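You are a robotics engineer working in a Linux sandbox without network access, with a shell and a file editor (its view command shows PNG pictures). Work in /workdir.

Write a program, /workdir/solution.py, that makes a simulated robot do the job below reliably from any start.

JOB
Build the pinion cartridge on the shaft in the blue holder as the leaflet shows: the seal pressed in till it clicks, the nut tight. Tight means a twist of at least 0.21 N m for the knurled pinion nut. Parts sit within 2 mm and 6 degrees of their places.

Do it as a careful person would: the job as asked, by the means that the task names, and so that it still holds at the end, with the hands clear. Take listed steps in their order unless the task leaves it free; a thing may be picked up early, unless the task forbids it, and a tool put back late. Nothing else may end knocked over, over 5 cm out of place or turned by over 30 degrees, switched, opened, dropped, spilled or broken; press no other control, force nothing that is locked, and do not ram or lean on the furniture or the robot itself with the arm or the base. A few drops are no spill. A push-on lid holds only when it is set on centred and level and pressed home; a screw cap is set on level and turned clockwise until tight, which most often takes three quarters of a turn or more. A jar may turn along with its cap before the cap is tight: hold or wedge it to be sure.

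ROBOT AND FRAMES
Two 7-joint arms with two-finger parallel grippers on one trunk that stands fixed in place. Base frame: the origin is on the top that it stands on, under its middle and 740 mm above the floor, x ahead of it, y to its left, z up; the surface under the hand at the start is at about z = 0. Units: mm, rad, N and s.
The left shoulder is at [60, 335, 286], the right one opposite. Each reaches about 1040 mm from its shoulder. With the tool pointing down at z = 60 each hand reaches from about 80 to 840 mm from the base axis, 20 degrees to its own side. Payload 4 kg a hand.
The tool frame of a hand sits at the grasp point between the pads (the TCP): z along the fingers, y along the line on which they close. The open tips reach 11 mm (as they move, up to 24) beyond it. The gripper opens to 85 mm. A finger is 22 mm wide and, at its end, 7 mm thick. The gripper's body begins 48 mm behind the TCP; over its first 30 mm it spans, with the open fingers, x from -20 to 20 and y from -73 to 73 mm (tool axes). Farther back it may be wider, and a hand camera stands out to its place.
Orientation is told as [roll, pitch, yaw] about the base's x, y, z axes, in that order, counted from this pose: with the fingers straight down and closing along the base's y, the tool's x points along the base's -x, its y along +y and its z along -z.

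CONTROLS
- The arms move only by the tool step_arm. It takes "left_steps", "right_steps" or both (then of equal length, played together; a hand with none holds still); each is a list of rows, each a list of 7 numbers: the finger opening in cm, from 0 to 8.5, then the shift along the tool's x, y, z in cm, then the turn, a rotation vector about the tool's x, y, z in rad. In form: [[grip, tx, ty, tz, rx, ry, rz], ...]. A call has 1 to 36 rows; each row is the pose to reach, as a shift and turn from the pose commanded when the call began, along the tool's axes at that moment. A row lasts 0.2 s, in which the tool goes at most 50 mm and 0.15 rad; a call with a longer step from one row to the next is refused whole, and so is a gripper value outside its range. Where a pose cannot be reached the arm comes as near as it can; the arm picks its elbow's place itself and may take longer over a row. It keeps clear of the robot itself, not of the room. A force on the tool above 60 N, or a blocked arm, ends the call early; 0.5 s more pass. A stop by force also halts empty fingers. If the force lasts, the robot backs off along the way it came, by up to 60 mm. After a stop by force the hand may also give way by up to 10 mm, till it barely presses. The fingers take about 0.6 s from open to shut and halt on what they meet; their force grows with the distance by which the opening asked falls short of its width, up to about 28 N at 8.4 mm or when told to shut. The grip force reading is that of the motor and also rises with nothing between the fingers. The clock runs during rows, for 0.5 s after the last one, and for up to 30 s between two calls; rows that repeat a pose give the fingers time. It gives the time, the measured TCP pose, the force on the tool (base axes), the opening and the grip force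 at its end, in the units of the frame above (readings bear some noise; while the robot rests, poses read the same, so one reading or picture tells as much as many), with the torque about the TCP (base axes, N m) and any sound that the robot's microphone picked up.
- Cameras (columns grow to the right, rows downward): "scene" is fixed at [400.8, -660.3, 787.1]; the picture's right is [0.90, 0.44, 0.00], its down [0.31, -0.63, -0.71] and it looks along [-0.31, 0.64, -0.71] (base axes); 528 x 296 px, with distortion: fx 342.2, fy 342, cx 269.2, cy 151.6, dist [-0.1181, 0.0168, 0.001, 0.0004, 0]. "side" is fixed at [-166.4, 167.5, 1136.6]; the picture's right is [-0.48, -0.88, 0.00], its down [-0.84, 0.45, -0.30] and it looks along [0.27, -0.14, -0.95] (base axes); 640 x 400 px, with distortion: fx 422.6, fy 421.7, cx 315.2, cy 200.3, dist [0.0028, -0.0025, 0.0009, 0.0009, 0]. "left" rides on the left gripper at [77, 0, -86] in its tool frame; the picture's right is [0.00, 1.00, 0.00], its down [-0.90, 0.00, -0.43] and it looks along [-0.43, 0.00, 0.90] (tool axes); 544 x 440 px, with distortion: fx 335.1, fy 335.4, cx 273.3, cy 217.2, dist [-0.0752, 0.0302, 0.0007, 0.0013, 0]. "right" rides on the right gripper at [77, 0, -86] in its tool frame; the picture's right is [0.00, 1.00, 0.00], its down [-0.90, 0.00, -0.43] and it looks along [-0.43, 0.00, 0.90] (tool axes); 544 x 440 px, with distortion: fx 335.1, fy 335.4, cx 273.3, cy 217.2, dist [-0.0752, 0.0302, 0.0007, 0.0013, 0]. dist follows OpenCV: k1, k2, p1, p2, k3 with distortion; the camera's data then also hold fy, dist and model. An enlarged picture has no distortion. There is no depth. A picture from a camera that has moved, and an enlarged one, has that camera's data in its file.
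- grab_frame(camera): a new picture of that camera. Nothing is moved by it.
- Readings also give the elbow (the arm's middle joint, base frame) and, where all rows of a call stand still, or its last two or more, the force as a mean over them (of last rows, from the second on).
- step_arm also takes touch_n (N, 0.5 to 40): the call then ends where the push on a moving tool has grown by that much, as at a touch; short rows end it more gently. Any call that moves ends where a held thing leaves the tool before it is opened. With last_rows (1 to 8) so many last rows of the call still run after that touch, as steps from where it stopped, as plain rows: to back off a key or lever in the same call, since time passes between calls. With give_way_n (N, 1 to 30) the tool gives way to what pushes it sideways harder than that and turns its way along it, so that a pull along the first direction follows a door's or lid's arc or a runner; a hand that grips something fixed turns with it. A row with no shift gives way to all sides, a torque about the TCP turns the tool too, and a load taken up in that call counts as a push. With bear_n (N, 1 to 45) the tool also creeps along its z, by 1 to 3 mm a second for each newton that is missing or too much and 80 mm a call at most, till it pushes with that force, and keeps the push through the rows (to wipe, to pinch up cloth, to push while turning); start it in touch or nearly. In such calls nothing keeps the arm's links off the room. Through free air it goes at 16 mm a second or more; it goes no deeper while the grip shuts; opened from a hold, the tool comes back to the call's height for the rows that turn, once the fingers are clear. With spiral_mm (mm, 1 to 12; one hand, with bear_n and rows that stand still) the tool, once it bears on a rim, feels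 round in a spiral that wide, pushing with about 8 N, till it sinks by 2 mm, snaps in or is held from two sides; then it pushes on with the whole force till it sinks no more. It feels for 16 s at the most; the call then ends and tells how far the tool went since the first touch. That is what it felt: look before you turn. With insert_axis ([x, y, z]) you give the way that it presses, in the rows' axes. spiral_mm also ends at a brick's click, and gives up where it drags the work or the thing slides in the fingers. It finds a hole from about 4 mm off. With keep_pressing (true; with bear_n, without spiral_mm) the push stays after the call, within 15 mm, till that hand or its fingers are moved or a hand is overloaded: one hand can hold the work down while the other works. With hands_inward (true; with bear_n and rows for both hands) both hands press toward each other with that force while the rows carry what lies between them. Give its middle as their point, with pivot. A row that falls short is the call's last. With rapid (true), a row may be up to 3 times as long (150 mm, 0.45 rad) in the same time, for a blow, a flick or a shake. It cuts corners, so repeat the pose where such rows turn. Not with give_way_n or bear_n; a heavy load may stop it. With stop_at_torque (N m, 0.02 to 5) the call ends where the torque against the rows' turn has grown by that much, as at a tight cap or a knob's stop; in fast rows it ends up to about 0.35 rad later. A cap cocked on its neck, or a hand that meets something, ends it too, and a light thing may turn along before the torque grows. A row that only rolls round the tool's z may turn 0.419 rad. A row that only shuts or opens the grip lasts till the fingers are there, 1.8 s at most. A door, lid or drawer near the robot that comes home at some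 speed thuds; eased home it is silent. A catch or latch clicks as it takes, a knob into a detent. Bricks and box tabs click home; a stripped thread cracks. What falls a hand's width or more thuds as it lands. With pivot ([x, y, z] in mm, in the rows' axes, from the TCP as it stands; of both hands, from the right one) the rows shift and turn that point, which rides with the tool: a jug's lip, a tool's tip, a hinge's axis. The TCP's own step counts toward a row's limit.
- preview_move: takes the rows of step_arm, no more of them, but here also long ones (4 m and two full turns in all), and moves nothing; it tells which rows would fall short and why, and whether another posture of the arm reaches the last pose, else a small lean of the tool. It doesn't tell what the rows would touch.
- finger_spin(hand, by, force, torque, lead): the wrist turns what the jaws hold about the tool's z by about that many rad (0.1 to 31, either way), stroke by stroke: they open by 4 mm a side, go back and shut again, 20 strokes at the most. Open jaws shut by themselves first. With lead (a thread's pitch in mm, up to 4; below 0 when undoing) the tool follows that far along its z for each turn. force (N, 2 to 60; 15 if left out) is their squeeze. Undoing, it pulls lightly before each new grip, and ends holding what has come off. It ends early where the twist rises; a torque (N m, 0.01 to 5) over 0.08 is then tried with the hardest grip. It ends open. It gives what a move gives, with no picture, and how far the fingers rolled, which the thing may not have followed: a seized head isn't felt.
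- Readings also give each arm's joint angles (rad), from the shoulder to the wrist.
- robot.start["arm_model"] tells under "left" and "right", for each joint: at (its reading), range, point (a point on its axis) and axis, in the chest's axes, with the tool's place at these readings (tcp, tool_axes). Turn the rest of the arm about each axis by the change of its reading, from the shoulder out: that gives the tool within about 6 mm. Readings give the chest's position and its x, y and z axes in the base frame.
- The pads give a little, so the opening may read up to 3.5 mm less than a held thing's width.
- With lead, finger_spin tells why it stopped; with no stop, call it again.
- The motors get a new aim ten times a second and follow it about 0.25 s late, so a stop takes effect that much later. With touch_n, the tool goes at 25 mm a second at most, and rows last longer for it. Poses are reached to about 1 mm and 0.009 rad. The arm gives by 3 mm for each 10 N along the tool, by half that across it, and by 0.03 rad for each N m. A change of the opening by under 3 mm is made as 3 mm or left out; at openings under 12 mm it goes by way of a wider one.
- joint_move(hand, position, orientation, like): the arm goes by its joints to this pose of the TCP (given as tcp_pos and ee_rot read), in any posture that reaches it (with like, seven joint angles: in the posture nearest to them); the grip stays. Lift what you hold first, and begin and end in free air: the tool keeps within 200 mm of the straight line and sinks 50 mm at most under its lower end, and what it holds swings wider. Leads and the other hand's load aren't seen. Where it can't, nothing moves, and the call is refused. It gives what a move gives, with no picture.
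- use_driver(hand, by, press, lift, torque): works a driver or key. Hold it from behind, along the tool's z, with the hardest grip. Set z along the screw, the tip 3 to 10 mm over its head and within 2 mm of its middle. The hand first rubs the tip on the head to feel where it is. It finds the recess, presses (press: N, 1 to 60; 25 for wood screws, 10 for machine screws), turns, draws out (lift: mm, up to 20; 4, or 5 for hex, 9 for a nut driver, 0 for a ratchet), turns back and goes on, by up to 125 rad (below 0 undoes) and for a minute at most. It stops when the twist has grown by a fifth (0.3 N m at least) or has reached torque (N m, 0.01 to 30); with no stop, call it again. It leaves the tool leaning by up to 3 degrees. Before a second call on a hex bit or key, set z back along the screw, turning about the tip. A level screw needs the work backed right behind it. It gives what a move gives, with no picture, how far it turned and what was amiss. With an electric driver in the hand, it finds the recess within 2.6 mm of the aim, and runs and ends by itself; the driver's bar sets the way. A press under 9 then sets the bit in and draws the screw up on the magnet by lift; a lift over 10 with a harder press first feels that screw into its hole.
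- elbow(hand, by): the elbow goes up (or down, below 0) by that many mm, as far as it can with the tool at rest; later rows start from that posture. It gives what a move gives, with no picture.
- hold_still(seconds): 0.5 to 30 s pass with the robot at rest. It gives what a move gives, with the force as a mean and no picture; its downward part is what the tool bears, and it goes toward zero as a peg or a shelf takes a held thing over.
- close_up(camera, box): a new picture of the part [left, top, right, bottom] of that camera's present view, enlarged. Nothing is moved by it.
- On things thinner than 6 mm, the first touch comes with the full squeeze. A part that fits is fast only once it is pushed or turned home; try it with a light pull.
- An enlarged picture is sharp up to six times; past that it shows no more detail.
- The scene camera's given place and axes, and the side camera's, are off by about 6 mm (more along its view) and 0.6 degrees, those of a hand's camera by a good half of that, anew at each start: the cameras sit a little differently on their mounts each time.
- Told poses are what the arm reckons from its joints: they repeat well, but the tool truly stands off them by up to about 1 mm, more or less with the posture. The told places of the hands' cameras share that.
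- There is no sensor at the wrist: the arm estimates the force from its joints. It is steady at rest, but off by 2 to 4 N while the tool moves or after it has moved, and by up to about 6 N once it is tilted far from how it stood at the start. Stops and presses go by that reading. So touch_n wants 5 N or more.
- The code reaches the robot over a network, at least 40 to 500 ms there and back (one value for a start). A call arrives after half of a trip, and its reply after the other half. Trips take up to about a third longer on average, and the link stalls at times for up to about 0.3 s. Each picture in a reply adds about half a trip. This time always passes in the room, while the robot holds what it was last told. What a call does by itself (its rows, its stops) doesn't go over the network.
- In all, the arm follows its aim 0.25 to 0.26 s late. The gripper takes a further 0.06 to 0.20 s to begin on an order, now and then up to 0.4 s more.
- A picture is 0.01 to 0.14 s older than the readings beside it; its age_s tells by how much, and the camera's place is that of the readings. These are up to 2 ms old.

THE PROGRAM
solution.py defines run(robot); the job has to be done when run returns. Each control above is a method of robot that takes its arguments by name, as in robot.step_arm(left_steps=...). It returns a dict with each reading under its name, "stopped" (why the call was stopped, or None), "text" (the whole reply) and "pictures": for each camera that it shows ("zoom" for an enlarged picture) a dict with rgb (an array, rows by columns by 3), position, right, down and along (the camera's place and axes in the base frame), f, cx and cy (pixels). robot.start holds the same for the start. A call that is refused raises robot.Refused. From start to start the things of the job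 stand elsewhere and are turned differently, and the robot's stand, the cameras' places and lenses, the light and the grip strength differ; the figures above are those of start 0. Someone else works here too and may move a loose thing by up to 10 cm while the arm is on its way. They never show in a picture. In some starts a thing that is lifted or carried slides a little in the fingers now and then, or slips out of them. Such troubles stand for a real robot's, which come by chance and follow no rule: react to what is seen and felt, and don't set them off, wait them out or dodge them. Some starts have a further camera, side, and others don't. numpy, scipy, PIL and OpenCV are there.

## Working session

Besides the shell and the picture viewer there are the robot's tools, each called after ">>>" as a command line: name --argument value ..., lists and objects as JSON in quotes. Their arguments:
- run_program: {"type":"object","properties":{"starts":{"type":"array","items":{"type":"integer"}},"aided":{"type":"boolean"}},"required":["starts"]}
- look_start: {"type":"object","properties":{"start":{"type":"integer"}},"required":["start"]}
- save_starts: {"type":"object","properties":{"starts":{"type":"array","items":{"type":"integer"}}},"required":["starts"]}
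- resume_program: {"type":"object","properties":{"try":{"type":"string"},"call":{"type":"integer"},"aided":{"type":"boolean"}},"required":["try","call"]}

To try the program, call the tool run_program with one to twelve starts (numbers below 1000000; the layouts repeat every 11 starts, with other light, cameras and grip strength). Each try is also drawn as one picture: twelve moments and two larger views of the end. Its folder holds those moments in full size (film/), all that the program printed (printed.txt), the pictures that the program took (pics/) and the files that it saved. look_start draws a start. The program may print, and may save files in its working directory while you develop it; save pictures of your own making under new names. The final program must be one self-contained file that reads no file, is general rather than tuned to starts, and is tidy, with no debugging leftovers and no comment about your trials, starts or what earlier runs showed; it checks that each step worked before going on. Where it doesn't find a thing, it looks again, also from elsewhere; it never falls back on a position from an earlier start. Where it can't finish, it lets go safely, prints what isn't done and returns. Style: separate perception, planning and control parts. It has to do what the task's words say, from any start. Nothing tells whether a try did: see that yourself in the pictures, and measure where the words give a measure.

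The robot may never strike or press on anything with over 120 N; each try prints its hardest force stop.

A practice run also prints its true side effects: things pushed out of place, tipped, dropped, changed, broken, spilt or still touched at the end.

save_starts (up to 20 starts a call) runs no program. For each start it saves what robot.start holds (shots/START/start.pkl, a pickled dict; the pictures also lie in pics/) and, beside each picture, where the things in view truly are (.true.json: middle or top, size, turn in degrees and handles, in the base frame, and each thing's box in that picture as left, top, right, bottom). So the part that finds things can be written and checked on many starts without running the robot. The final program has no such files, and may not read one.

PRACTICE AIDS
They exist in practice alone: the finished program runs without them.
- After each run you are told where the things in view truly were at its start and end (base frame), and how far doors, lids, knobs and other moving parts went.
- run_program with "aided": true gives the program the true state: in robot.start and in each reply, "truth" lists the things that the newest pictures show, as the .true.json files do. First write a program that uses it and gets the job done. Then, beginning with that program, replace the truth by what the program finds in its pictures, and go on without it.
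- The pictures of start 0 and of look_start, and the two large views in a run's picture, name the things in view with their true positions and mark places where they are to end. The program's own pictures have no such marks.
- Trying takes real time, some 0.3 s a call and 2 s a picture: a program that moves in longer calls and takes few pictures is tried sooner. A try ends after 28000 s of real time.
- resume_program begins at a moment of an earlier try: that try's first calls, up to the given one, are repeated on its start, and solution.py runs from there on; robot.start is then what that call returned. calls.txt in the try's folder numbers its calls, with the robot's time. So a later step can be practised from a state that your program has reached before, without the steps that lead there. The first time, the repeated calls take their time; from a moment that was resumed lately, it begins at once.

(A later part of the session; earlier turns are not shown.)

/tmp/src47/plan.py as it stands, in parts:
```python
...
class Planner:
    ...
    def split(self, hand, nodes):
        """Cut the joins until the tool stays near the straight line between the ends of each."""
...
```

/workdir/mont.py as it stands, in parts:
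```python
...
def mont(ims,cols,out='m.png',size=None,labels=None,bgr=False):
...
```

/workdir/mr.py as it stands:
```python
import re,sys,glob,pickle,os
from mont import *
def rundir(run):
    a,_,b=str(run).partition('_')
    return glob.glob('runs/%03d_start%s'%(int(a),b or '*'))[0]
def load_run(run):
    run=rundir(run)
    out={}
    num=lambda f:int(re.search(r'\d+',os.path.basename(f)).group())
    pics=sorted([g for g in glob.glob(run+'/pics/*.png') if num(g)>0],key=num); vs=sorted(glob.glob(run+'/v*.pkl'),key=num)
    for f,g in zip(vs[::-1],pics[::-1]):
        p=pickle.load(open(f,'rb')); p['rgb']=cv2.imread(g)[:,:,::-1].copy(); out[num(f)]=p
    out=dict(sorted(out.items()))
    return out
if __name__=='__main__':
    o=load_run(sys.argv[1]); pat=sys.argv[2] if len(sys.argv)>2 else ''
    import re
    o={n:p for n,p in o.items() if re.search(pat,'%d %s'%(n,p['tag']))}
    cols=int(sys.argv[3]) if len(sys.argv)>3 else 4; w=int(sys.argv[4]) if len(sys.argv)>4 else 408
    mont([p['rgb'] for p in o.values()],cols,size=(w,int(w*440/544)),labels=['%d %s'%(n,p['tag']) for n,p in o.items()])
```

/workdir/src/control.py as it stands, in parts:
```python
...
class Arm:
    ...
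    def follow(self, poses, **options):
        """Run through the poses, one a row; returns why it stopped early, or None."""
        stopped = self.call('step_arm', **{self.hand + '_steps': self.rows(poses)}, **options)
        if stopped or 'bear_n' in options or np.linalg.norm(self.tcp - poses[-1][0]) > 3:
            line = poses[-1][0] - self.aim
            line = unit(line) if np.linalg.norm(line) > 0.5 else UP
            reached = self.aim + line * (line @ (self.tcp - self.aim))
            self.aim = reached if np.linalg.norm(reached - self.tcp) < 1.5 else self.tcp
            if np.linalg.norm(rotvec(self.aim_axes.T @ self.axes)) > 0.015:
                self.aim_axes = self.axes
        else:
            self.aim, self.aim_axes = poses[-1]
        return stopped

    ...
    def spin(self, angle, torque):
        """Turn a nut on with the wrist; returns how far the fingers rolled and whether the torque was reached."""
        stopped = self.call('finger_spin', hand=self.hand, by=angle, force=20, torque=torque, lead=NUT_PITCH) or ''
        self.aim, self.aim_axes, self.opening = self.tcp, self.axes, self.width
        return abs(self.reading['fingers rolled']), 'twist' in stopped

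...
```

>>> run_program --starts '[1001,1002,1003,1004,1005,1006,1007,1008,1009,1010,1011,1012]'

```text
start 1001: the program ran to its end; ended at 953 s after 417 calls; force stops 0; side effects: none; picture: runs/047_start1001/film.png
truly, at the start (base frame, mm): brass depth shim middle [57.0, 237.0, 16.0], turned -101.0 degrees; large bearing cone middle [201.0, 56.0, 8.0], turned -56.0 degrees; large bearing cup middle [142.0, 145.0, 7.0], turned -68.0 degrees; black spacer sleeve middle [163.0, 240.0, 11.0], turned -126.0 degrees; red bearing cage middle [319.0, 92.0, 30.0], turned -87.0 degrees; small bearing cup middle [164.0, -121.0, 6.0], turned -93.0 degrees; small bearing cone middle [151.0, -262.0, 8.0], turned -102.0 degrees; black oil slinger middle [45.0, 176.0, 16.0], turned -101.0 degrees; splined drive flange middle [256.0, -227.0, 13.0], turned -62.0 degrees; pinion washer middle [33.0, 119.0, 17.0], turned -101.0 degrees; green oil seal middle [90.0, -81.0, 6.0], turned -75.0 degrees; knurled pinion nut middle [159.0, -329.0, 8.0], turned -62.0 degrees; pinion leaflet middle [514.0, -67.0, 133.0], turned -84.0 degrees; white tray middle [305.0, 585.0, 13.0], turned -90.0 degrees; pinion shaft middle [180.0, -30.0, 70.0], turned -90.0 degrees
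truly, at the end (base frame, mm): brass depth shim middle [180.0, -30.0, 39.0], turned -107.0 degrees; large bearing cone middle [180.0, -30.0, 47.0], turned -33.0 degrees; large bearing cup middle [180.0, -30.0, 49.0], turned -85.0 degrees; black spacer sleeve middle [180.0, -30.0, 66.0], turned 157.0 degrees; red bearing cage middle [180.0, -30.0, 73.0], turned -97.0 degrees; small bearing cup middle [180.0, -30.0, 83.0], turned -150.0 degrees; small bearing cone middle [180.0, -30.0, 85.0], turned -45.0 degrees; black oil slinger middle [180.0, -30.0, 93.0], turned -140.0 degrees; splined drive flange middle [180.0, -30.0, 106.0], turned -39.0 degrees; pinion washer middle [180.0, -30.0, 120.0], turned -104.0 degrees; green oil seal middle [180.0, -30.0, 101.0], turned -82.0 degrees; knurled pinion nut middle [180.0, -30.0, 129.0], turned 93.0 degrees; pinion shaft middle [180.0, -30.0, 70.0], turned -95.0 degrees; shim board middle [45.0, 176.0, 8.0], turned -101.0 degrees; pinion leaflet middle [514.0, -67.0, 133.0], turned -84.0 degrees
The cartridge is built.

start 1002: the program ran to its end; ended at 1134 s after 527 calls; force stops 0; side effects: none; picture: runs/047_start1002/film.png
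truly, at the start (base frame, mm): brass depth shim middle [33.0, -110.0, 16.0], turned -75.0 degrees; large bearing cone middle [146.0, -348.0, 8.0], turned -88.0 degrees; large bearing cup middle [232.0, -185.0, 7.0], turned -84.0 degrees; black spacer sleeve middle [232.0, -91.0, 11.0], turned -122.0 degrees; red bearing cage middle [251.0, -283.0, 30.0], turned -67.0 degrees; small bearing cup middle [211.0, -522.0, 6.0], turned -83.0 degrees; small bearing cone middle [124.0, -670.0, 8.0], turned -90.0 degrees; black oil slinger middle [49.0, -170.0, 16.0], turned -75.0 degrees; splined drive flange middle [265.0, -608.0, 13.0], turned -117.0 degrees; pinion washer middle [64.0, -226.0, 17.0], turned -75.0 degrees; green oil seal middle [57.0, -519.0, 6.0], turned -118.0 degrees; knurled pinion nut middle [4.0, -652.0, 8.0], turned -91.0 degrees; pinion leaflet middle [506.0, -463.0, 133.0], turned -83.0 degrees; pinion shaft middle [180.0, -430.0, 70.0], turned -90.0 degrees; white tray middle [305.0, 185.0, 13.0], turned -90.0 degrees
truly, at the end (base frame, mm): brass depth shim middle [179.0, -429.0, 39.0], turned -24.0 degrees; large bearing cone middle [179.0, -430.0, 47.0], turned -22.0 degrees; large bearing cup middle [180.0, -429.0, 49.0], turned -84.0 degrees; black spacer sleeve middle [179.0, -429.0, 66.0], turned -81.0 degrees; red bearing cage middle [180.0, -430.0, 74.0], turned -40.0 degrees; small bearing cup middle [180.0, -430.0, 83.0], turned -56.0 degrees; small bearing cone middle [180.0, -429.0, 85.0], turned -18.0 degrees; black oil slinger middle [180.0, -430.0, 93.0], turned -26.0 degrees; splined drive flange middle [180.0, -430.0, 106.0], turned -101.0 degrees; pinion washer middle [179.0, -429.0, 120.0], turned -62.0 degrees;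 green oil seal middle [180.0, -430.0, 101.0], turned -110.0 degrees; knurled pinion nut middle [180.0, -430.0, 129.0], turned 86.0 degrees; pinion shaft middle [180.0, -430.0, 70.0], turned -97.0 degrees; pinion leaflet middle [506.0, -463.0, 133.0], turned -83.0 degrees; shim board middle [49.0, -170.0, 8.0], turned -75.0 degrees
Trying to fit the nut: the nut slipped out of the fingers.
The cartridge is built.

start 1003: the program ran to its end; ended at 947 s after 534 calls; force stops 0; side effects: none; picture: runs/047_start1003/film.png
truly, at the start (base frame, mm): brass depth shim middle [223.0, -292.0, 16.0], turned 81.0 degrees; large bearing cone middle [250.0, -22.0, 8.0], turned 69.0 degrees; large bearing cup middle [138.0, -144.0, 7.0], turned 74.0 degrees; black spacer sleeve middle [52.0, -219.0, 11.0], turned 116.0 degrees; red bearing cage middle [-5.0, -131.0, 30.0], turned 99.0 degrees; small bearing cup middle [113.0, 74.0, 6.0], turned 93.0 degrees; small bearing cone middle [163.0, 234.0, 8.0], turned 112.0 degrees; black oil slinger middle [233.0, -230.0, 16.0], turned 81.0 degrees; splined drive flange middle [-16.0, 129.0, 13.0], turned 100.0 degrees; pinion washer middle [241.0, -173.0, 17.0], turned 81.0 degrees; green oil seal middle [222.0, 143.0, 6.0], turned 98.0 degrees; knurled pinion nut middle [315.0, 121.0, 8.0], turned 66.0 degrees; pinion shaft middle [120.0, -20.0, 70.0], turned 90.0 degrees; shim board middle [233.0, -230.0, 8.0], turned 81.0 degrees
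truly, at the end (base frame, mm): brass depth shim middle [119.0, -20.0, 39.0], turned 7.0 degrees; large bearing cone middle [120.0, -20.0, 47.0], turned 12.0 degrees; large bearing cup middle [120.0, -20.0, 49.0], turned 33.0 degrees; black spacer sleeve middle [119.0, -20.0, 66.0], turned 69.0 degrees; red bearing cage middle [120.0, -20.0, 74.0], turned 49.0 degrees; small bearing cup middle [120.0, -20.0, 83.0], turned 49.0 degrees; small bearing cone middle [119.0, -20.0, 85.0], turned 137.0 degrees; black oil slinger middle [120.0, -20.0, 93.0], turned 47.0 degrees; splined drive flange middle [120.0, -20.0, 106.0], turned 82.0 degrees; pinion washer middle [120.0, -19.0, 120.0], turned 44.0 degrees; green oil seal middle [120.0, -20.0, 101.0], turned 124.0 degrees; knurled pinion nut middle [120.0, -20.0, 129.0], turned -167.0 degrees; pinion shaft middle [120.0, -20.0, 70.0], turned 85.0 degrees; shim board middle [233.0, -230.0, 8.0], turned 81.0 degrees; pinion leaflet middle [-196.0, 39.0, 133.0], turned 83.0 degrees; bolt bin middle [450.0, 705.0, 420.0], turned 0.0 degrees
Trying to fit the large bearing cone: the fingers closed to 42 mm, which is not its width.
Trying to fit the bearing cage: it could not be centred on the shaft.
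Trying to fit the small bearing cup: it does not lie in its place.
Trying to fit the oil seal: it is no longer where it was.
The cartridge is built.

start 1004: the program ran to its end; ended at 900 s after 418 calls; force stops 0; side effects: none; picture: runs/047_start1004/film.png
truly, at the start (base frame, mm): brass depth shim middle [315.0, -193.0, 16.0], turned 83.0 degrees; large bearing cone middle [323.0, 5.0, 8.0], turned 78.0 degrees; large bearing cup middle [90.0, -76.0, 7.0], turned 118.0 degrees; black spacer sleeve middle [147.0, -293.0, 11.0], turned 117.0 degrees; red bearing cage middle [101.0, -188.0, 30.0], turned 96.0 degrees; small bearing cup middle [202.0, 110.0, 6.0], turned 106.0 degrees; small bearing cone middle [124.0, 195.0, 8.0], turned 96.0 degrees; black oil slinger middle [323.0, -131.0, 16.0], turned 83.0 degrees; splined drive flange middle [9.0, 193.0, 13.0], turned 113.0 degrees; pinion washer middle [330.0, -74.0, 17.0], turned 83.0 degrees; green oil seal middle [285.0, 208.0, 6.0], turned 95.0 degrees; knurled pinion nut middle [283.0, 274.0, 8.0], turned 104.0 degrees; shim board middle [323.0, -131.0, 8.0], turned 83.0 degrees
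truly, at the end (base frame, mm): brass depth shim middle [170.0, 30.0, 39.0], turned 47.0 degrees; large bearing cone middle [170.0, 30.0, 47.0], turned 146.0 degrees; large bearing cup middle [170.0, 30.0, 49.0], turned 112.0 degrees; black spacer sleeve middle [170.0, 30.0, 66.0], turned 78.0 degrees; red bearing cage middle [170.0, 30.0, 74.0], turned 79.0 degrees; small bearing cup middle [170.0, 30.0, 83.0], turned 122.0 degrees; small bearing cone middle [170.0, 30.0, 85.0], turned 77.0 degrees; black oil slinger middle [170.0, 30.0, 93.0], turned 47.0 degrees; splined drive flange middle [170.0, 30.0, 106.0], turned 78.0 degrees; pinion washer middle [170.0, 30.0, 120.0], turned 107.0 degrees; green oil seal middle [170.0, 30.0, 101.0], turned 74.0 degrees; knurled pinion nut middle [170.0, 30.0, 129.0], turned -137.0 degrees; pinion shaft middle [170.0, 30.0, 70.0], turned 82.0 degrees; shim board middle [323.0, -131.0, 8.0], turned 83.0 degrees; pinion leaflet middle [-159.0, -25.0, 133.0], turned 89.0 degrees
Trying to fit the large bearing cone: it does not sit in the fingers as it should.
The cartridge is built.

start 1005: the program ran to its end; ended at 125 s after 93 calls; force stops 0; side effects: none; picture: runs/047_start1005/film.png
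truly, at the start (base frame, mm): brass depth shim middle [57.0, -105.0, 16.0], turned -88.0 degrees; large bearing cone middle [140.0, -233.0, 8.0], turned -102.0 degrees; large bearing cup middle [246.0, -100.0, 7.0], turned -108.0 degrees; black spacer sleeve middle [271.0, 12.0, 11.0], turned -52.0 degrees; red bearing cage middle [242.0, -213.0, 30.0], turned -89.0 degrees; small bearing cup middle [246.0, -426.0, 6.0], turned -59.0 degrees; small bearing cone middle [140.0, -547.0, 8.0], turned -82.0 degrees; black oil slinger middle [59.0, -167.0, 16.0], turned -88.0 degrees; pinion washer middle [61.0, -225.0, 17.0], turned -88.0 degrees; green oil seal middle [62.0, -436.0, 6.0], turned -59.0 degrees; knurled pinion nut middle [11.0, -598.0, 8.0], turned -126.0 degrees; pinion leaflet middle [458.0, -408.0, 133.0], turned -77.0 degrees
truly, at the end (base frame, mm): brass depth shim middle [179.0, -256.0, 1.0], turned 102.0 degrees; large bearing cone middle [140.0, -233.0, 8.0], turned -102.0 degrees; large bearing cup middle [246.0, -100.0, 7.0], turned -108.0 degrees; black spacer sleeve middle [271.0, 12.0, 11.0], turned -52.0 degrees; red bearing cage middle [242.0, -213.0, 30.0], turned -89.0 degrees; small bearing cup middle [246.0, -426.0, 6.0], turned -59.0 degrees; small bearing cone middle [140.0, -547.0, 8.0], turned -82.0 degrees; black oil slinger middle [59.0, -167.0, 16.0], turned -88.0 degrees; splined drive flange middle [228.0, -523.0, 13.0], turned -82.0 degrees; pinion washer middle [61.0, -225.0, 17.0], turned -88.0 degrees; green oil seal middle [62.0, -436.0, 6.0], turned -59.0 degrees; knurled pinion nut middle [11.0, -598.0, 8.0], turned -126.0 degrees; pinion shaft middle [180.0, -330.0, 70.0], turned -90.0 degrees; shim board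 middle [59.0, -167.0, 8.0], turned -88.0 degrees; pinion leaflet middle [458.0, -408.0, 133.0], turned -77.0 degrees
Trying to fit the brass shim: the brass shim slipped out of the fingers.
Trying to fit the brass shim: no arm can get there.
Trying to fit the brass shim: no arm can get there.
Trying to fit the brass shim: no arm can get there.
Trying to fit the brass shim: no arm can get there.
Trying to fit the brass shim: no arm can get there.
Trying to fit the brass shim: no arm can get there.
Trying to fit the brass shim: no arm can get there.
Not done: fit the brass shim, fit the large bearing cone, fit the large bearing cup, fit the spacer sleeve, fit the bearing cage, fit the small bearing cup, fit the small bearing cone, fit the oil slinger, fit the oil seal, press the seal in, fit the drive flange, fit the washer, fit the nut, tighten the nut.

start 1006: the program ran to its end; ended at 316 s after 164 calls; force stops 0; side effects: none; picture: runs/047_start1006/film.png
truly, at the start (base frame, mm): brass depth shim middle [246.0, -166.0, 16.0], turned 101.0 degrees; large bearing cone middle [261.0, 38.0, 8.0], turned 51.0 degrees; large bearing cup middle [21.0, -220.0, 7.0], turned 99.0 degrees; black spacer sleeve middle [185.0, -234.0, 11.0], turned 84.0 degrees; red bearing cage middle [-6.0, -107.0, 30.0], turned 86.0 degrees; small bearing cup middle [164.0, 153.0, 6.0], turned 103.0 degrees; small bearing cone middle [170.0, 279.0, 8.0], turned 115.0 degrees; black oil slinger middle [234.0, -106.0, 16.0], turned 101.0 degrees; splined drive flange middle [47.0, 208.0, 13.0], turned 121.0 degrees; pinion washer middle [224.0, -49.0, 17.0], turned 101.0 degrees; green oil seal middle [270.0, 138.0, 6.0], turned 110.0 degrees; knurled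 pinion nut middle [263.0, 318.0, 8.0], turned 83.0 degrees; shim board middle [234.0, -106.0, 8.0], turned 101.0 degrees; pinion shaft middle [120.0, 30.0, 70.0], turned 90.0 degrees
truly, at the end (base frame, mm): brass depth shim middle [120.0, 30.0, 39.0], turned 69.0 degrees; large bearing cone middle [342.0, 4.0, 8.0], turned 45.0 degrees; large bearing cup middle [21.0, -220.0, 7.0], turned 99.0 degrees; black spacer sleeve middle [185.0, -234.0, 11.0], turned 84.0 degrees; red bearing cage middle [-6.0, -107.0, 30.0], turned 86.0 degrees; small bearing cup middle [164.0, 153.0, 6.0], turned 103.0 degrees; small bearing cone middle [170.0, 279.0, 8.0], turned 115.0 degrees; black oil slinger middle [234.0, -106.0, 16.0], turned 101.0 degrees; splined drive flange middle [47.0, 208.0, 13.0], turned 121.0 degrees; pinion washer middle [224.0, -49.0, 17.0], turned 101.0 degrees; green oil seal middle [270.0, 138.0, 6.0], turned 110.0 degrees; knurled pinion nut middle [263.0, 318.0, 8.0], turned 83.0 degrees; shim board middle [234.0, -106.0, 8.0], turned 101.0 degrees; pinion shaft middle [120.0, 30.0, 70.0], turned 90.0 degrees
Trying to fit the large bearing cone: it is no longer where it was.
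Trying to fit the large bearing cone: the large bearing cone slipped out of the fingers.
Trying to fit the large bearing cone: the large bearing cone slipped out of the fingers.
Trying to fit the large bearing cone: no arm can get there.
Trying to fit the large bearing cone: no arm can get there.
Trying to fit the large bearing cone: no arm can get there.
Trying to fit the large bearing cone: no arm can get there.
Trying to fit the large bearing cone: no arm can get there.
Not done: fit the large bearing cone, fit the large bearing cup, fit the spacer sleeve, fit the bearing cage, fit the small bearing cup, fit the small bearing cone, fit the oil slinger, fit the oil seal, press the seal in, fit the drive flange, fit the washer, fit the nut, tighten the nut.

start 1007: the program ran to its end; ended at 880 s after 450 calls; force stops 0; side effects: none; picture: runs/047_start1007/film.png
truly, at the start (base frame, mm): brass depth shim middle [274.0, -258.0, 16.0], turned 82.0 degrees; large bearing cone middle [175.0, -83.0, 8.0], turned 83.0 degrees; large bearing cup middle [193.0, -181.0, 7.0], turned 99.0 degrees; black spacer sleeve middle [12.0, -257.0, 11.0], turned 80.0 degrees; red bearing cage middle [58.0, -151.0, 30.0], turned 73.0 degrees; small bearing cup middle [236.0, 33.0, 6.0], turned 104.0 degrees; small bearing cone middle [165.0, 270.0, 8.0], turned 104.0 degrees; black oil slinger middle [283.0, -196.0, 16.0], turned 82.0 degrees; splined drive flange middle [75.0, 185.0, 13.0], turned 90.0 degrees; pinion washer middle [291.0, -139.0, 17.0], turned 82.0 degrees; green oil seal middle [188.0, 194.0, 6.0], turned 86.0 degrees; knurled pinion nut middle [152.0, 333.0, 8.0], turned 86.0 degrees; shim board middle [283.0, -196.0, 8.0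], turned 82.0 degrees
truly, at the end (base frame, mm): brass depth shim middle [120.0, 30.0, 39.0], turned 49.0 degrees; large bearing cone middle [120.0, 29.0, 47.0], turned 76.0 degrees; large bearing cup middle [120.0, 30.0, 49.0], turned 71.0 degrees; black spacer sleeve middle [120.0, 29.0, 66.0], turned 18.0 degrees; red bearing cage middle [120.0, 30.0, 74.0], turned 83.0 degrees; small bearing cup middle [120.0, 30.0, 83.0], turned 75.0 degrees; small bearing cone middle [120.0, 30.0, 85.0], turned 139.0 degrees; black oil slinger middle [120.0, 30.0, 93.0], turned 33.0 degrees; splined drive flange middle [120.0, 29.0, 106.0], turned 81.0 degrees; pinion washer middle [120.0, 29.0, 120.0], turned 107.0 degrees; green oil seal middle [120.0, 30.0, 101.0], turned 88.0 degrees; knurled pinion nut middle [120.0, 29.0, 129.0], turned -59.0 degrees; pinion shaft middle [120.0, 29.0, 70.0], turned 85.0 degrees; pinion leaflet middle [-209.0, -33.0, 133.0], turned 96.0 degrees; shim board middle [283.0, -196.0, 8.0], turned 82.0 degrees
Trying to fit the small bearing cone: it could not be centred on the shaft.
The cartridge is built.

start 1008: the program ran to its end; ended at 948 s after 433 calls; force stops 0; side effects: none; picture: runs/047_start1008/film.png
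truly, at the start (base frame, mm): brass depth shim middle [341.0, -322.0, 16.0], turned 87.0 degrees; large bearing cone middle [269.0, -73.0, 8.0], turned 72.0 degrees; large bearing cup middle [169.0, -187.0, 7.0], turned 71.0 degrees; black spacer sleeve middle [198.0, -349.0, 11.0], turned 126.0 degrees; red bearing cage middle [56.0, -189.0, 30.0], turned 70.0 degrees; small bearing cup middle [154.0, 67.0, 6.0], turned 63.0 degrees; small bearing cone middle [75.0, 228.0, 8.0], turned 95.0 degrees; black oil slinger middle [345.0, -260.0, 16.0], turned 87.0 degrees; splined drive flange middle [40.0, 129.0, 13.0], turned 77.0 degrees; pinion washer middle [349.0, -202.0, 17.0], turned 87.0 degrees; green oil seal middle [273.0, 104.0, 6.0], turned 109.0 degrees; knurled pinion nut middle [198.0, 291.0, 8.0], turned 92.0 degrees; shim board middle [345.0, -260.0, 8.0], turned 87.0 degrees
truly, at the end (base frame, mm): brass depth shim middle [170.0, -20.0, 39.0], turned 180.0 degrees; large bearing cone middle [170.0, -21.0, 47.0], turned 76.0 degrees; large bearing cup middle [170.0, -20.0, 49.0], turned 110.0 degrees; black spacer sleeve middle [170.0, -20.0, 66.0], turned -124.0 degrees; red bearing cage middle [170.0, -21.0, 74.0], turned 79.0 degrees; small bearing cup middle [170.0, -20.0, 83.0], turned 80.0 degrees; small bearing cone middle [170.0, -20.0, 85.0], turned 93.0 degrees; black oil slinger middle [170.0, -20.0, 93.0], turned 29.0 degrees; splined drive flange middle [170.0, -20.0, 106.0], turned 79.0 degrees; pinion washer middle [170.0, -20.0, 120.0], turned 79.0 degrees; green oil seal middle [170.0, -21.0, 101.0], turned 90.0 degrees; knurled pinion nut middle [170.0, -20.0, 129.0], turned -72.0 degrees; pinion shaft middle [170.0, -20.0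, 70.0], turned 83.0 degrees; pinion leaflet middle [-174.0, -31.0, 133.0], turned 92.0 degrees; shim board middle [345.0, -260.0, 8.0], turned 87.0 degrees
The cartridge is built.

start 1009: the program ran to its end; ended at 895 s after 466 calls; force stops 0; side effects: none; picture: runs/047_start1009/film.png
truly, at the start (base frame, mm): brass depth shim middle [294.0, -203.0, 16.0], turned 86.0 degrees; large bearing cone middle [284.0, 15.0, 8.0], turned 93.0 degrees; large bearing cup middle [185.0, -135.0, 7.0], turned 78.0 degrees; black spacer sleeve middle [277.0, -264.0, 11.0], turned 100.0 degrees; red bearing cage middle [20.0, -148.0, 30.0], turned 107.0 degrees; small bearing cup middle [113.0, 160.0, 6.0], turned 115.0 degrees; small bearing cone middle [181.0, 285.0, 8.0], turned 121.0 degrees; black oil slinger middle [298.0, -142.0, 16.0], turned 86.0 degrees; splined drive flange middle [14.0, 99.0, 13.0], turned 56.0 degrees; pinion washer middle [302.0, -84.0, 17.0], turned 86.0 degrees; green oil seal middle [231.0, 89.0, 6.0], turned 88.0 degrees; knurled pinion nut middle [315.0, 205.0, 8.0], turned 98.0 degrees; shim board middle [298.0, -142.0, 8.0], turned 86.0 degrees; pinion shaft middle [120.0, 30.0, 70.0], turned 90.0 degrees
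truly, at the end (base frame, mm): brass depth shim middle [120.0, 30.0, 39.0], turned 47.0 degrees; large bearing cone middle [120.0, 30.0, 47.0], turned 58.0 degrees; large bearing cup middle [119.0, 30.0, 49.0], turned 53.0 degrees; black spacer sleeve middle [120.0, 30.0, 66.0], turned 41.0 degrees; red bearing cage middle [119.0, 31.0, 74.0], turned 115.0 degrees; small bearing cup middle [119.0, 30.0, 83.0], turned 137.0 degrees; small bearing cone middle [120.0, 30.0, 85.0], turned 138.0 degrees; black oil slinger middle [120.0, 30.0, 93.0], turned 45.0 degrees; splined drive flange middle [120.0, 30.0, 106.0], turned 18.0 degrees; pinion washer middle [120.0, 30.0, 120.0], turned 80.0 degrees; green oil seal middle [119.0, 31.0, 101.0], turned 76.0 degrees; knurled pinion nut middle [120.0, 30.0, 129.0], turned -26.0 degrees; pinion shaft middle [120.0, 30.0, 70.0], turned 82.0 degrees; shim board middle [298.0, -142.0, 8.0], turned 86.0 degrees; pinion leaflet middle [-204.0, 22.0, 133.0], turned 94.0 degrees
Trying to fit the bearing cage: it could not be centred on the shaft.
The cartridge is built.

start 1010: the program ran to its end; ended at 945 s after 490 calls; force stops 0; side effects: none; picture: runs/047_start1010/film.png
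truly, at the start (base frame, mm): brass depth shim middle [266.0, -231.0, 16.0], turned 76.0 degrees; large bearing cone middle [169.0, -152.0, 8.0], turned 120.0 degrees; large bearing cup middle [31.0, -109.0, 7.0], turned 89.0 degrees; black spacer sleeve middle [170.0, -234.0, 11.0], turned 68.0 degrees; red bearing cage middle [26.0, -227.0, 30.0], turned 92.0 degrees; small bearing cup middle [235.0, 0.0, 6.0], turned 102.0 degrees; small bearing cone middle [55.0, 201.0, 8.0], turned 99.0 degrees; black oil slinger middle [281.0, -171.0, 16.0], turned 76.0 degrees; splined drive flange middle [13.0, 117.0, 13.0], turned 118.0 degrees; pinion washer middle [294.0, -114.0, 17.0], turned 76.0 degrees; green oil seal middle [254.0, 167.0, 6.0], turned 104.0 degrees; knurled pinion nut middle [175.0, 161.0, 8.0], turned 93.0 degrees; shim board middle [281.0, -171.0, 8.0], turned 76.0 degrees
truly, at the end (base frame, mm): brass depth shim middle [120.0, -20.0, 39.0], turned 30.0 degrees; large bearing cone middle [120.0, -20.0, 47.0], turned 69.0 degrees; large bearing cup middle [120.0, -20.0, 49.0], turned 89.0 degrees; black spacer sleeve middle [120.0, -20.0, 66.0], turned 43.0 degrees; red bearing cage middle [120.0, -20.0, 74.0], turned 20.0 degrees; small bearing cup middle [120.0, -19.0, 83.0], turned 84.0 degrees; small bearing cone middle [120.0, -20.0, 85.0], turned 146.0 degrees; black oil slinger middle [120.0, -20.0, 93.0], turned 31.0 degrees; splined drive flange middle [120.0, -20.0, 106.0], turned 78.0 degrees; pinion washer middle [120.0, -21.0, 120.0], turned 79.0 degrees; green oil seal middle [120.0, -20.0, 101.0], turned 115.0 degrees; knurled pinion nut middle [120.0, -20.0, 129.0], turned -59.0 degrees; pinion shaft middle [120.0, -20.0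, 70.0], turned 82.0 degrees; shim board middle [281.0, -171.0, 8.0], turned 76.0 degrees; pinion leaflet middle [-179.0, -46.0, 133.0], turned 89.0 degrees; bolt bin middle [450.0, 705.0, 420.0], turned 0.0 degrees
Trying to fit the large bearing cone: the fingers closed to 42 mm, which is not its width.
Trying to fit the large bearing cone: the fingers closed to 42 mm, which is not its width.
Trying to fit the large bearing cone: the large bearing cone slipped out of the fingers.
Trying to fit the small bearing cone: it is no longer where it was.
The cartridge is built.

start 1011: the program ran to its end; ended at 972 s after 495 calls; force stops 0; side effects: none; picture: runs/047_start1011/film.png
truly, at the start (base frame, mm): brass depth shim middle [319.0, -270.0, 16.0], turned 73.0 degrees; large bearing cone middle [190.0, -173.0, 8.0], turned 84.0 degrees; large bearing cup middle [225.0, -259.0, 7.0], turned 89.0 degrees; black spacer sleeve middle [316.0, -349.0, 11.0], turned 84.0 degrees; red bearing cage middle [43.0, -132.0, 30.0], turned 74.0 degrees; small bearing cup middle [171.0, 142.0, 6.0], turned 92.0 degrees; small bearing cone middle [85.0, 226.0, 8.0], turned 60.0 degrees; black oil slinger middle [336.0, -211.0, 16.0], turned 73.0 degrees; splined drive flange middle [21.0, 126.0, 13.0], turned 103.0 degrees; pinion washer middle [353.0, -155.0, 17.0], turned 73.0 degrees; green oil seal middle [341.0, 76.0, 6.0], turned 108.0 degrees; knurled pinion nut middle [271.0, 236.0, 8.0], turned 65.0 degrees; shim board middle [336.0, -211.0, 8.0], turned 73.0 degrees; pinion shaft middle [170.0, -20.0, 70.0], turned 90.0 degrees
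truly, at the end (base frame, mm): brass depth shim middle [170.0, -20.0, 39.0], turned 115.0 degrees; large bearing cone middle [170.0, -20.0, 47.0], turned 96.0 degrees; large bearing cup middle [170.0, -20.0, 49.0], turned 115.0 degrees; black spacer sleeve middle [170.0, -20.0, 66.0], turned 131.0 degrees; red bearing cage middle [170.0, -20.0, 74.0], turned 81.0 degrees; small bearing cup middle [170.0, -20.0, 83.0], turned 35.0 degrees; small bearing cone middle [170.0, -20.0, 85.0], turned 51.0 degrees; black oil slinger middle [170.0, -20.0, 93.0], turned 88.0 degrees; splined drive flange middle [170.0, -20.0, 106.0], turned 78.0 degrees; pinion washer middle [170.0, -20.0, 120.0], turned 76.0 degrees; green oil seal middle [170.0, -20.0, 101.0], turned 109.0 degrees; knurled pinion nut middle [170.0, -20.0, 129.0], turned -83.0 degrees; pinion shaft middle [170.0, -20.0, 70.0], turned 82.0 degrees; shim board middle [336.0, -211.0, 8.0], turned 73.0 degrees; bolt middle [505.0, 645.0, 370.0], turned -4.0 degrees; pinion leaflet middle [-170.0, -41.0, 133.0], turned 86.0 degrees
Trying to fit the drive flange: it could not be centred on the shaft.
The cartridge is built.

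start 1012: the program ran to its end; ended at 974 s after 426 calls; force stops 0; side effects: none; picture: runs/047_start1012/film.png
truly, at the start (base frame, mm): brass depth shim middle [57.0, 237.0, 16.0], turned -101.0 degrees; large bearing cone middle [201.0, 56.0, 8.0], turned -56.0 degrees; large bearing cup middle [142.0, 145.0, 7.0], turned -68.0 degrees; black spacer sleeve middle [163.0, 240.0, 11.0], turned -126.0 degrees; red bearing cage middle [319.0, 92.0, 30.0], turned -87.0 degrees; small bearing cup middle [164.0, -121.0, 6.0], turned -93.0 degrees; small bearing cone middle [151.0, -262.0, 8.0], turned -102.0 degrees; black oil slinger middle [45.0, 176.0, 16.0], turned -101.0 degrees; splined drive flange middle [255.0, -227.0, 13.0], turned -62.0 degrees; pinion washer middle [33.0, 119.0, 17.0], turned -101.0 degrees; green oil seal middle [90.0, -81.0, 6.0], turned -75.0 degrees; knurled pinion nut middle [158.0, -329.0, 8.0], turned -62.0 degrees; pinion leaflet middle [514.0, -67.0, 133.0], turned -84.0 degrees; white tray middle [305.0, 585.0, 13.0], turned -90.0 degrees; pinion shaft middle [180.0, -30.0, 70.0], turned -90.0 degrees
truly, at the end (base frame, mm): brass depth shim middle [180.0, -30.0, 39.0], turned -108.0 degrees; large bearing cone middle [180.0, -30.0, 47.0], turned -35.0 degrees; large bearing cup middle [180.0, -30.0, 49.0], turned -87.0 degrees; black spacer sleeve middle [180.0, -30.0, 66.0], turned 155.0 degrees; red bearing cage middle [180.0, -30.0, 73.0], turned -99.0 degrees; small bearing cup middle [180.0, -30.0, 83.0], turned -88.0 degrees; small bearing cone middle [180.0, -30.0, 85.0], turned -134.0 degrees; black oil slinger middle [180.0, -30.0, 93.0], turned -112.0 degrees; splined drive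 flange middle [180.0, -30.0, 106.0], turned -41.0 degrees; pinion washer middle [180.0, -30.0, 120.0], turned -105.0 degrees; green oil seal middle [180.0, -30.0, 101.0], turned -85.0 degrees; knurled pinion nut middle [180.0, -30.0, 129.0], turned 78.0 degrees; pinion shaft middle [180.0, -30.0, 70.0], turned -97.0 degrees; white tray middle [305.0, 585.0, 13.0], turned -90.0 degrees; shim board middle [45.0, 176.0, 8.0], turned -101.0 degrees; pinion leaflet middle [514.0, -67.0, 133.0], turned -84.0 degrees
The cartridge is built.
```

```bash
cd /workdir && ls runs/047_start1009 | head; ls runs/047_start1009/pics | head -8; ls runs/047_start1009/pics | wc -l; sed -n 1,12p runs/047_start1009/calls.txt | cut -c1-250; cat runs/047_start1009/printed.txt; grep -c . t48.out; grep -E "NONE|R|D" t48.out
```

```text
calls.txt
film
film.png
pics
printed.txt
solution.py
000_left.json
000_left.png
000_right.json
000_right.png
000_scene.json
000_scene.png
000_side.json
000_side.png
216
1 2.9 s joint_move
2 4.0 s hold_still
3 4.1 s grab_frame
4 6.4 s close_up
5 7.6 s close_up
6 8.7 s close_up
7 9.8 s close_up
8 11.0 s close_up
9 12.2 s close_up
10 13.4 s close_up
11 14.6 s close_up
12 16.0 s close_up
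Trying to fit the bearing cage: it could not be centred on the shaft.
The cartridge is built.
170
37 [180. -30.] NONE[brass shim [ -5. 263.] g26] r1 r1 r1 r0 r0 l0 r2 l0 l0 r1 l0
43 [180. -30.] r2 r2 r1 r1 l0 r0 l0 r2 l0 r0 r1 NONE[nut [ -17. -344.] g15]
64 [180. 370.] l6 r2 l3 l3 r0 r0 r0 l5 r0 r0 l6 Rr0
80 [180. -30.] r2 r1 r1 r1 r0 Dl2 l0 r2 l0 l0 r1 l0
84 [180. -30.] r2 r1 r2 r1 r0 Rl10 l0 r2 l0 r0 r1 l0
108 [ 180. -430.] l3 l3 l1 l1 l0 r2 r1 l2 r1 r1 Rl10 r1
123 [180. -30.] NONE[brass shim [  3. 256.] g26] r2 r2 r1 r0 l0 l1 r2 l0 l0 r1 l2
137 [ 180. -430.] l3 r5 l1 l1 l0 r1 r1 l2 r2 r1 Rl11 r1
```

```bash
cd /workdir && cat mont.py; ls runs/047_start1009/pics | grep png | tr '\n' ' '; cat runs/047_start1009/pics/040_zoom.json | head -c 900; python3 - <<'E'
import glob
for s in (1009,):
    L=[l.split() for l in open(f'runs/047_start{s}/calls.txt')]
    print(' '.join(l[0]+l[3][0:2] for l in L[140:260]))
E
```

```text
import cv2, numpy as np
def mont(ims,cols,out='m.png',size=None,labels=None,bgr=False):
    t=[]
    for i,im in enumerate(ims):
        im=np.ascontiguousarray(im if bgr else im[:,:,::-1])
        if size: im=cv2.resize(im,size,interpolation=cv2.INTER_AREA)
        if labels: cv2.putText(im,str(labels[i]),(3,14),0,.45,(0,255,255),1)
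        t.append(im)
    while len(t)%cols: t.append(t[0]*0)
    cv2.imwrite(out,np.vstack([np.hstack(t[i:i+cols]) for i in range(0,len(t),cols)]))
000_left.png 000_right.png 000_scene.png 000_side.png 003_left.png 004_zoom.png 006_zoom.png 007_zoom.png 008_zoom.png 009_zoom.png 010_zoom.png 012_zoom.png 013_zoom.png 014_zoom.png 019_left.png 020_zoom.png 021_zoom.png 023_zoom.png 024_zoom.png 029_zoom.png 032_zoom.png 037_zoom.png 041_zoom.png 044_zoom.png 047_zoom.png 053_zoom.png 057_zoom.png 066_zoom.png 070_zoom.png 073_zoom.png 077_zoom.png 080_zoom.png 090_zoom.png 096_zoom.png 100_zoom.png 110_zoom.png 113_zoom.png 122_zoom.png 128_zoom.png 132_zoom.png 142_zoom.png 148_zoom.png 154_zoom.png 158_zoom.png 166_zoom.png 172_zoom.png 177_zoom.png 182_zoom.png 191_zoom.png 194_zoom.png 197_zoom.png 200_zoom.png 204_zoom.png 207_zoom.png 210_zoom.png 222_zoom.png 226_zoom.png 235_zoom.png 238_zoom.png 242_zoom.png 245_zoom.png 250_zoom.png 257_zoom.png 261_zoom.png 270_zoom.png 273_zoom.png 276_zoom.png 281_zoom.png 287_zoom.png 290_zoom.png 295_zoom.png 298_zoom.png 301_zoom.png 304_zoom.png 309_zoom.png 313_zoom.png 322_zoom.png 325_zoom.png 328_zoom.png 331_zoom.png 335_zoom.png 338_zoom.png 345_zoom.png 353_zoom.png 357_zoom.png 366_zoom.png 369_zoom.png 376_zoom.png 382_zoom.png 386_zoom.png 394_zoom.png 397_zoom.png 402_zoom.png 418_zoom.png 422_zoom.png 431_zoom.png 434_zoom.png 439_zoom.png 444_zoom.png 449_zoom.png 457_zoom.png 462_zoom.png 467_zoom.png 471_zoom.png 480_zoom.png 483_zoom.png 489_zoom.png 516_zoom.png 141st 142st 143ho 144cl 145st 146st 147jo 148ho 149cl 150st 151st 152ho 153cl 154st 155st 156st 157jo 158jo 159st 160ho 161cl 162st 163ho 164cl 165st 166ho 167cl 168st 169ho 170cl 171st 172ho 173cl 174st 175ho 176cl 177st 178ho 179cl 180st 181jo 182jo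 183st 184st 185st 186st 187st 188jo 189ho 190cl 191st 192st 193ho 194cl 195st 196st 197st 198jo 199jo 200st 201ho 202cl 203st 204ho 205cl 206st 207ho 208cl 209st 210ho 211cl 212st 213st 214st 215ho 216cl 217st 218st 219jo 220jo 221ho 222cl 223st 224st 225ho 226cl 227st 228st 229st 230jo 231jo 232st 233ho 234cl 235st 236ho 237cl 238st 239ho 240cl 241st 242st 243ho 244cl 245st 246jo 247jo 248st 249ho 250cl 251st 252ho 253cl 254st 255st 256ho 257cl 258st 259ho 260clcat: runs/047_start1009/pics/040_zoom.json: No such file or directory
```

```bash
cd /workdir && cat > mc.py <<'E'
"""mc.py RUN_START first last cols width: montage of a clean run's pictures"""
import sys,glob,os
from mr import *
d=rundir(sys.argv[1]); a,b=int(sys.argv[2]),int(sys.argv[3]); cols=int(sys.argv[4]); w=int(sys.argv[5])
fs=[f for f in sorted(glob.glob(d+'/pics/*.png')) if a<=int(os.path.basename(f)[:3])<=b]
mont([cv2.imread(f) for f in fs],cols,size=(w,int(w*440/544)),labels=[os.path.basename(f) for f in fs],bgr=True)
E
python3 mc.py 47_1009 177 250 6 300; cat runs/047_start1009/pics/191_zoom.json | head -c 900
```

```text
{"position": [103.0, 39.1, 314.5], "right": [0.4475, 0.8943, 0.0005], "down": [0.8915, -0.4461, -0.0788], "along": [-0.0702, 0.0356, -0.9969], "f": 630.2, "cx": 291.0, "cy": 56.4, "age_s": 0.031}
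```

View /workdir/m.png

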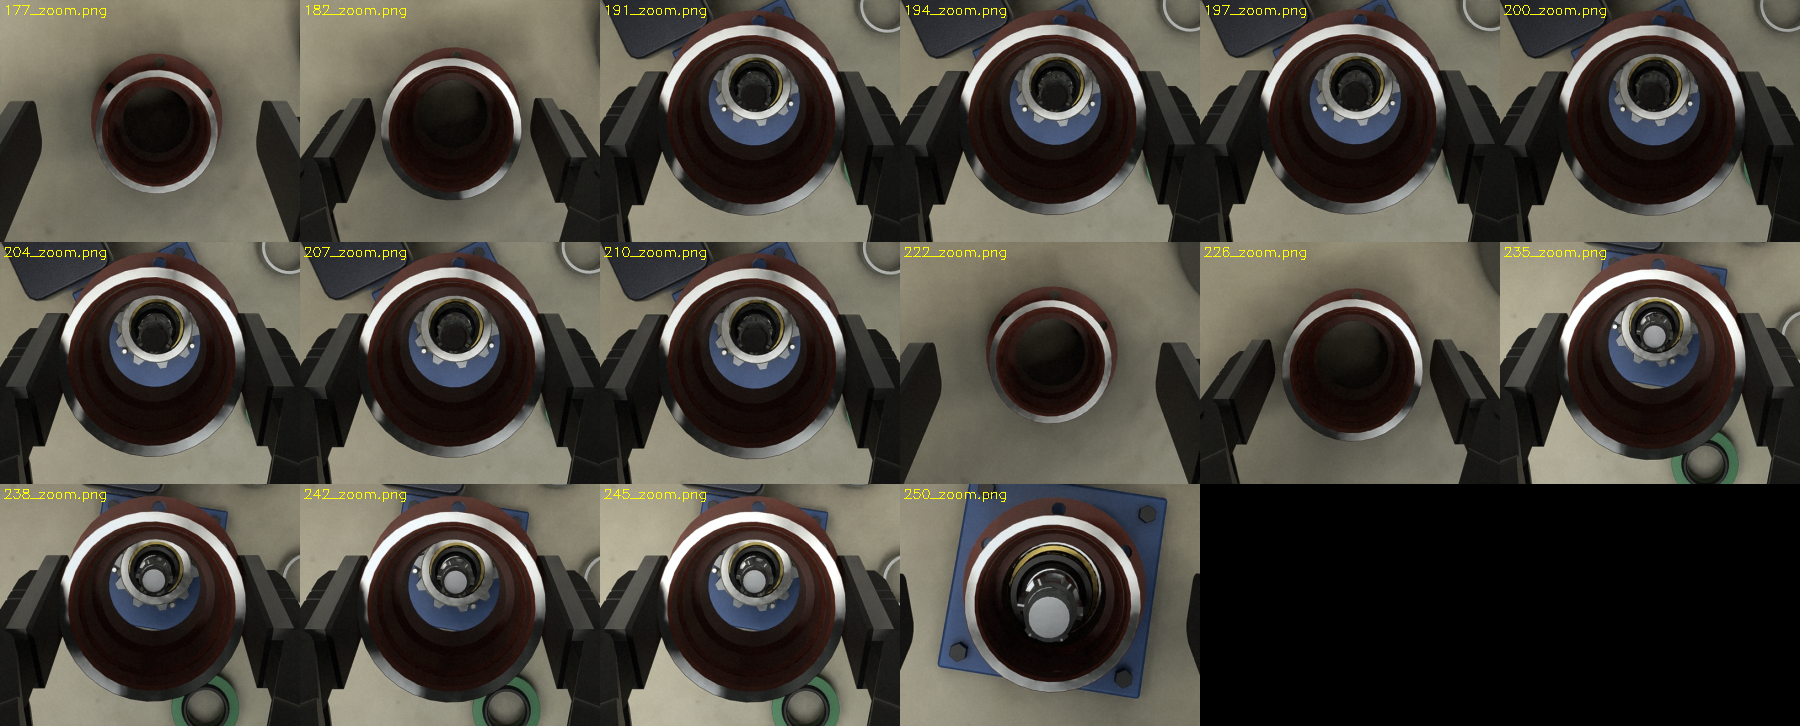

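```bash
cd /workdir && python3 - <<'E'
import glob,os,re
from mont import *
ims=[];lab=[]
for s in (1003,1007,1009,1011):
    d=f'runs/047_start{s}'
    L=[l.split() for l in open(d+'/calls.txt')]
    seq=''.join({'step_arm':'s','hold_still':'h','close_up':'c','joint_move':'j','grab_frame':'g','finger_spin':'f'}[l[3]] for l in L)
    pics=sorted(f for f in glob.glob(d+'/pics/*.png') if not os.path.basename(f).startswith('000'))
    idx=[i for i,c in enumerate(seq) if c in 'cg']
    m=[m for m in re.finditer('(shc){7}',seq)]
    print(s,len(pics),len(idx),[(x.start(),x.end()) for x in m])
    for x in m:
        k=idx.index(x.start()+2)
        for j in (0,3,6): ims.append(cv2.imread(pics[k+j])); lab.append(f'{s} '+os.path.basename(pics[k+j]))
mont(ims,3,labels=lab,bgr=True)
E
```

```text
1003 117 117 [(190, 211)]
1007 96 96 [(220, 241)]
1009 104 104 [(158, 179)]
1011 111 111 [(348, 369)]
```

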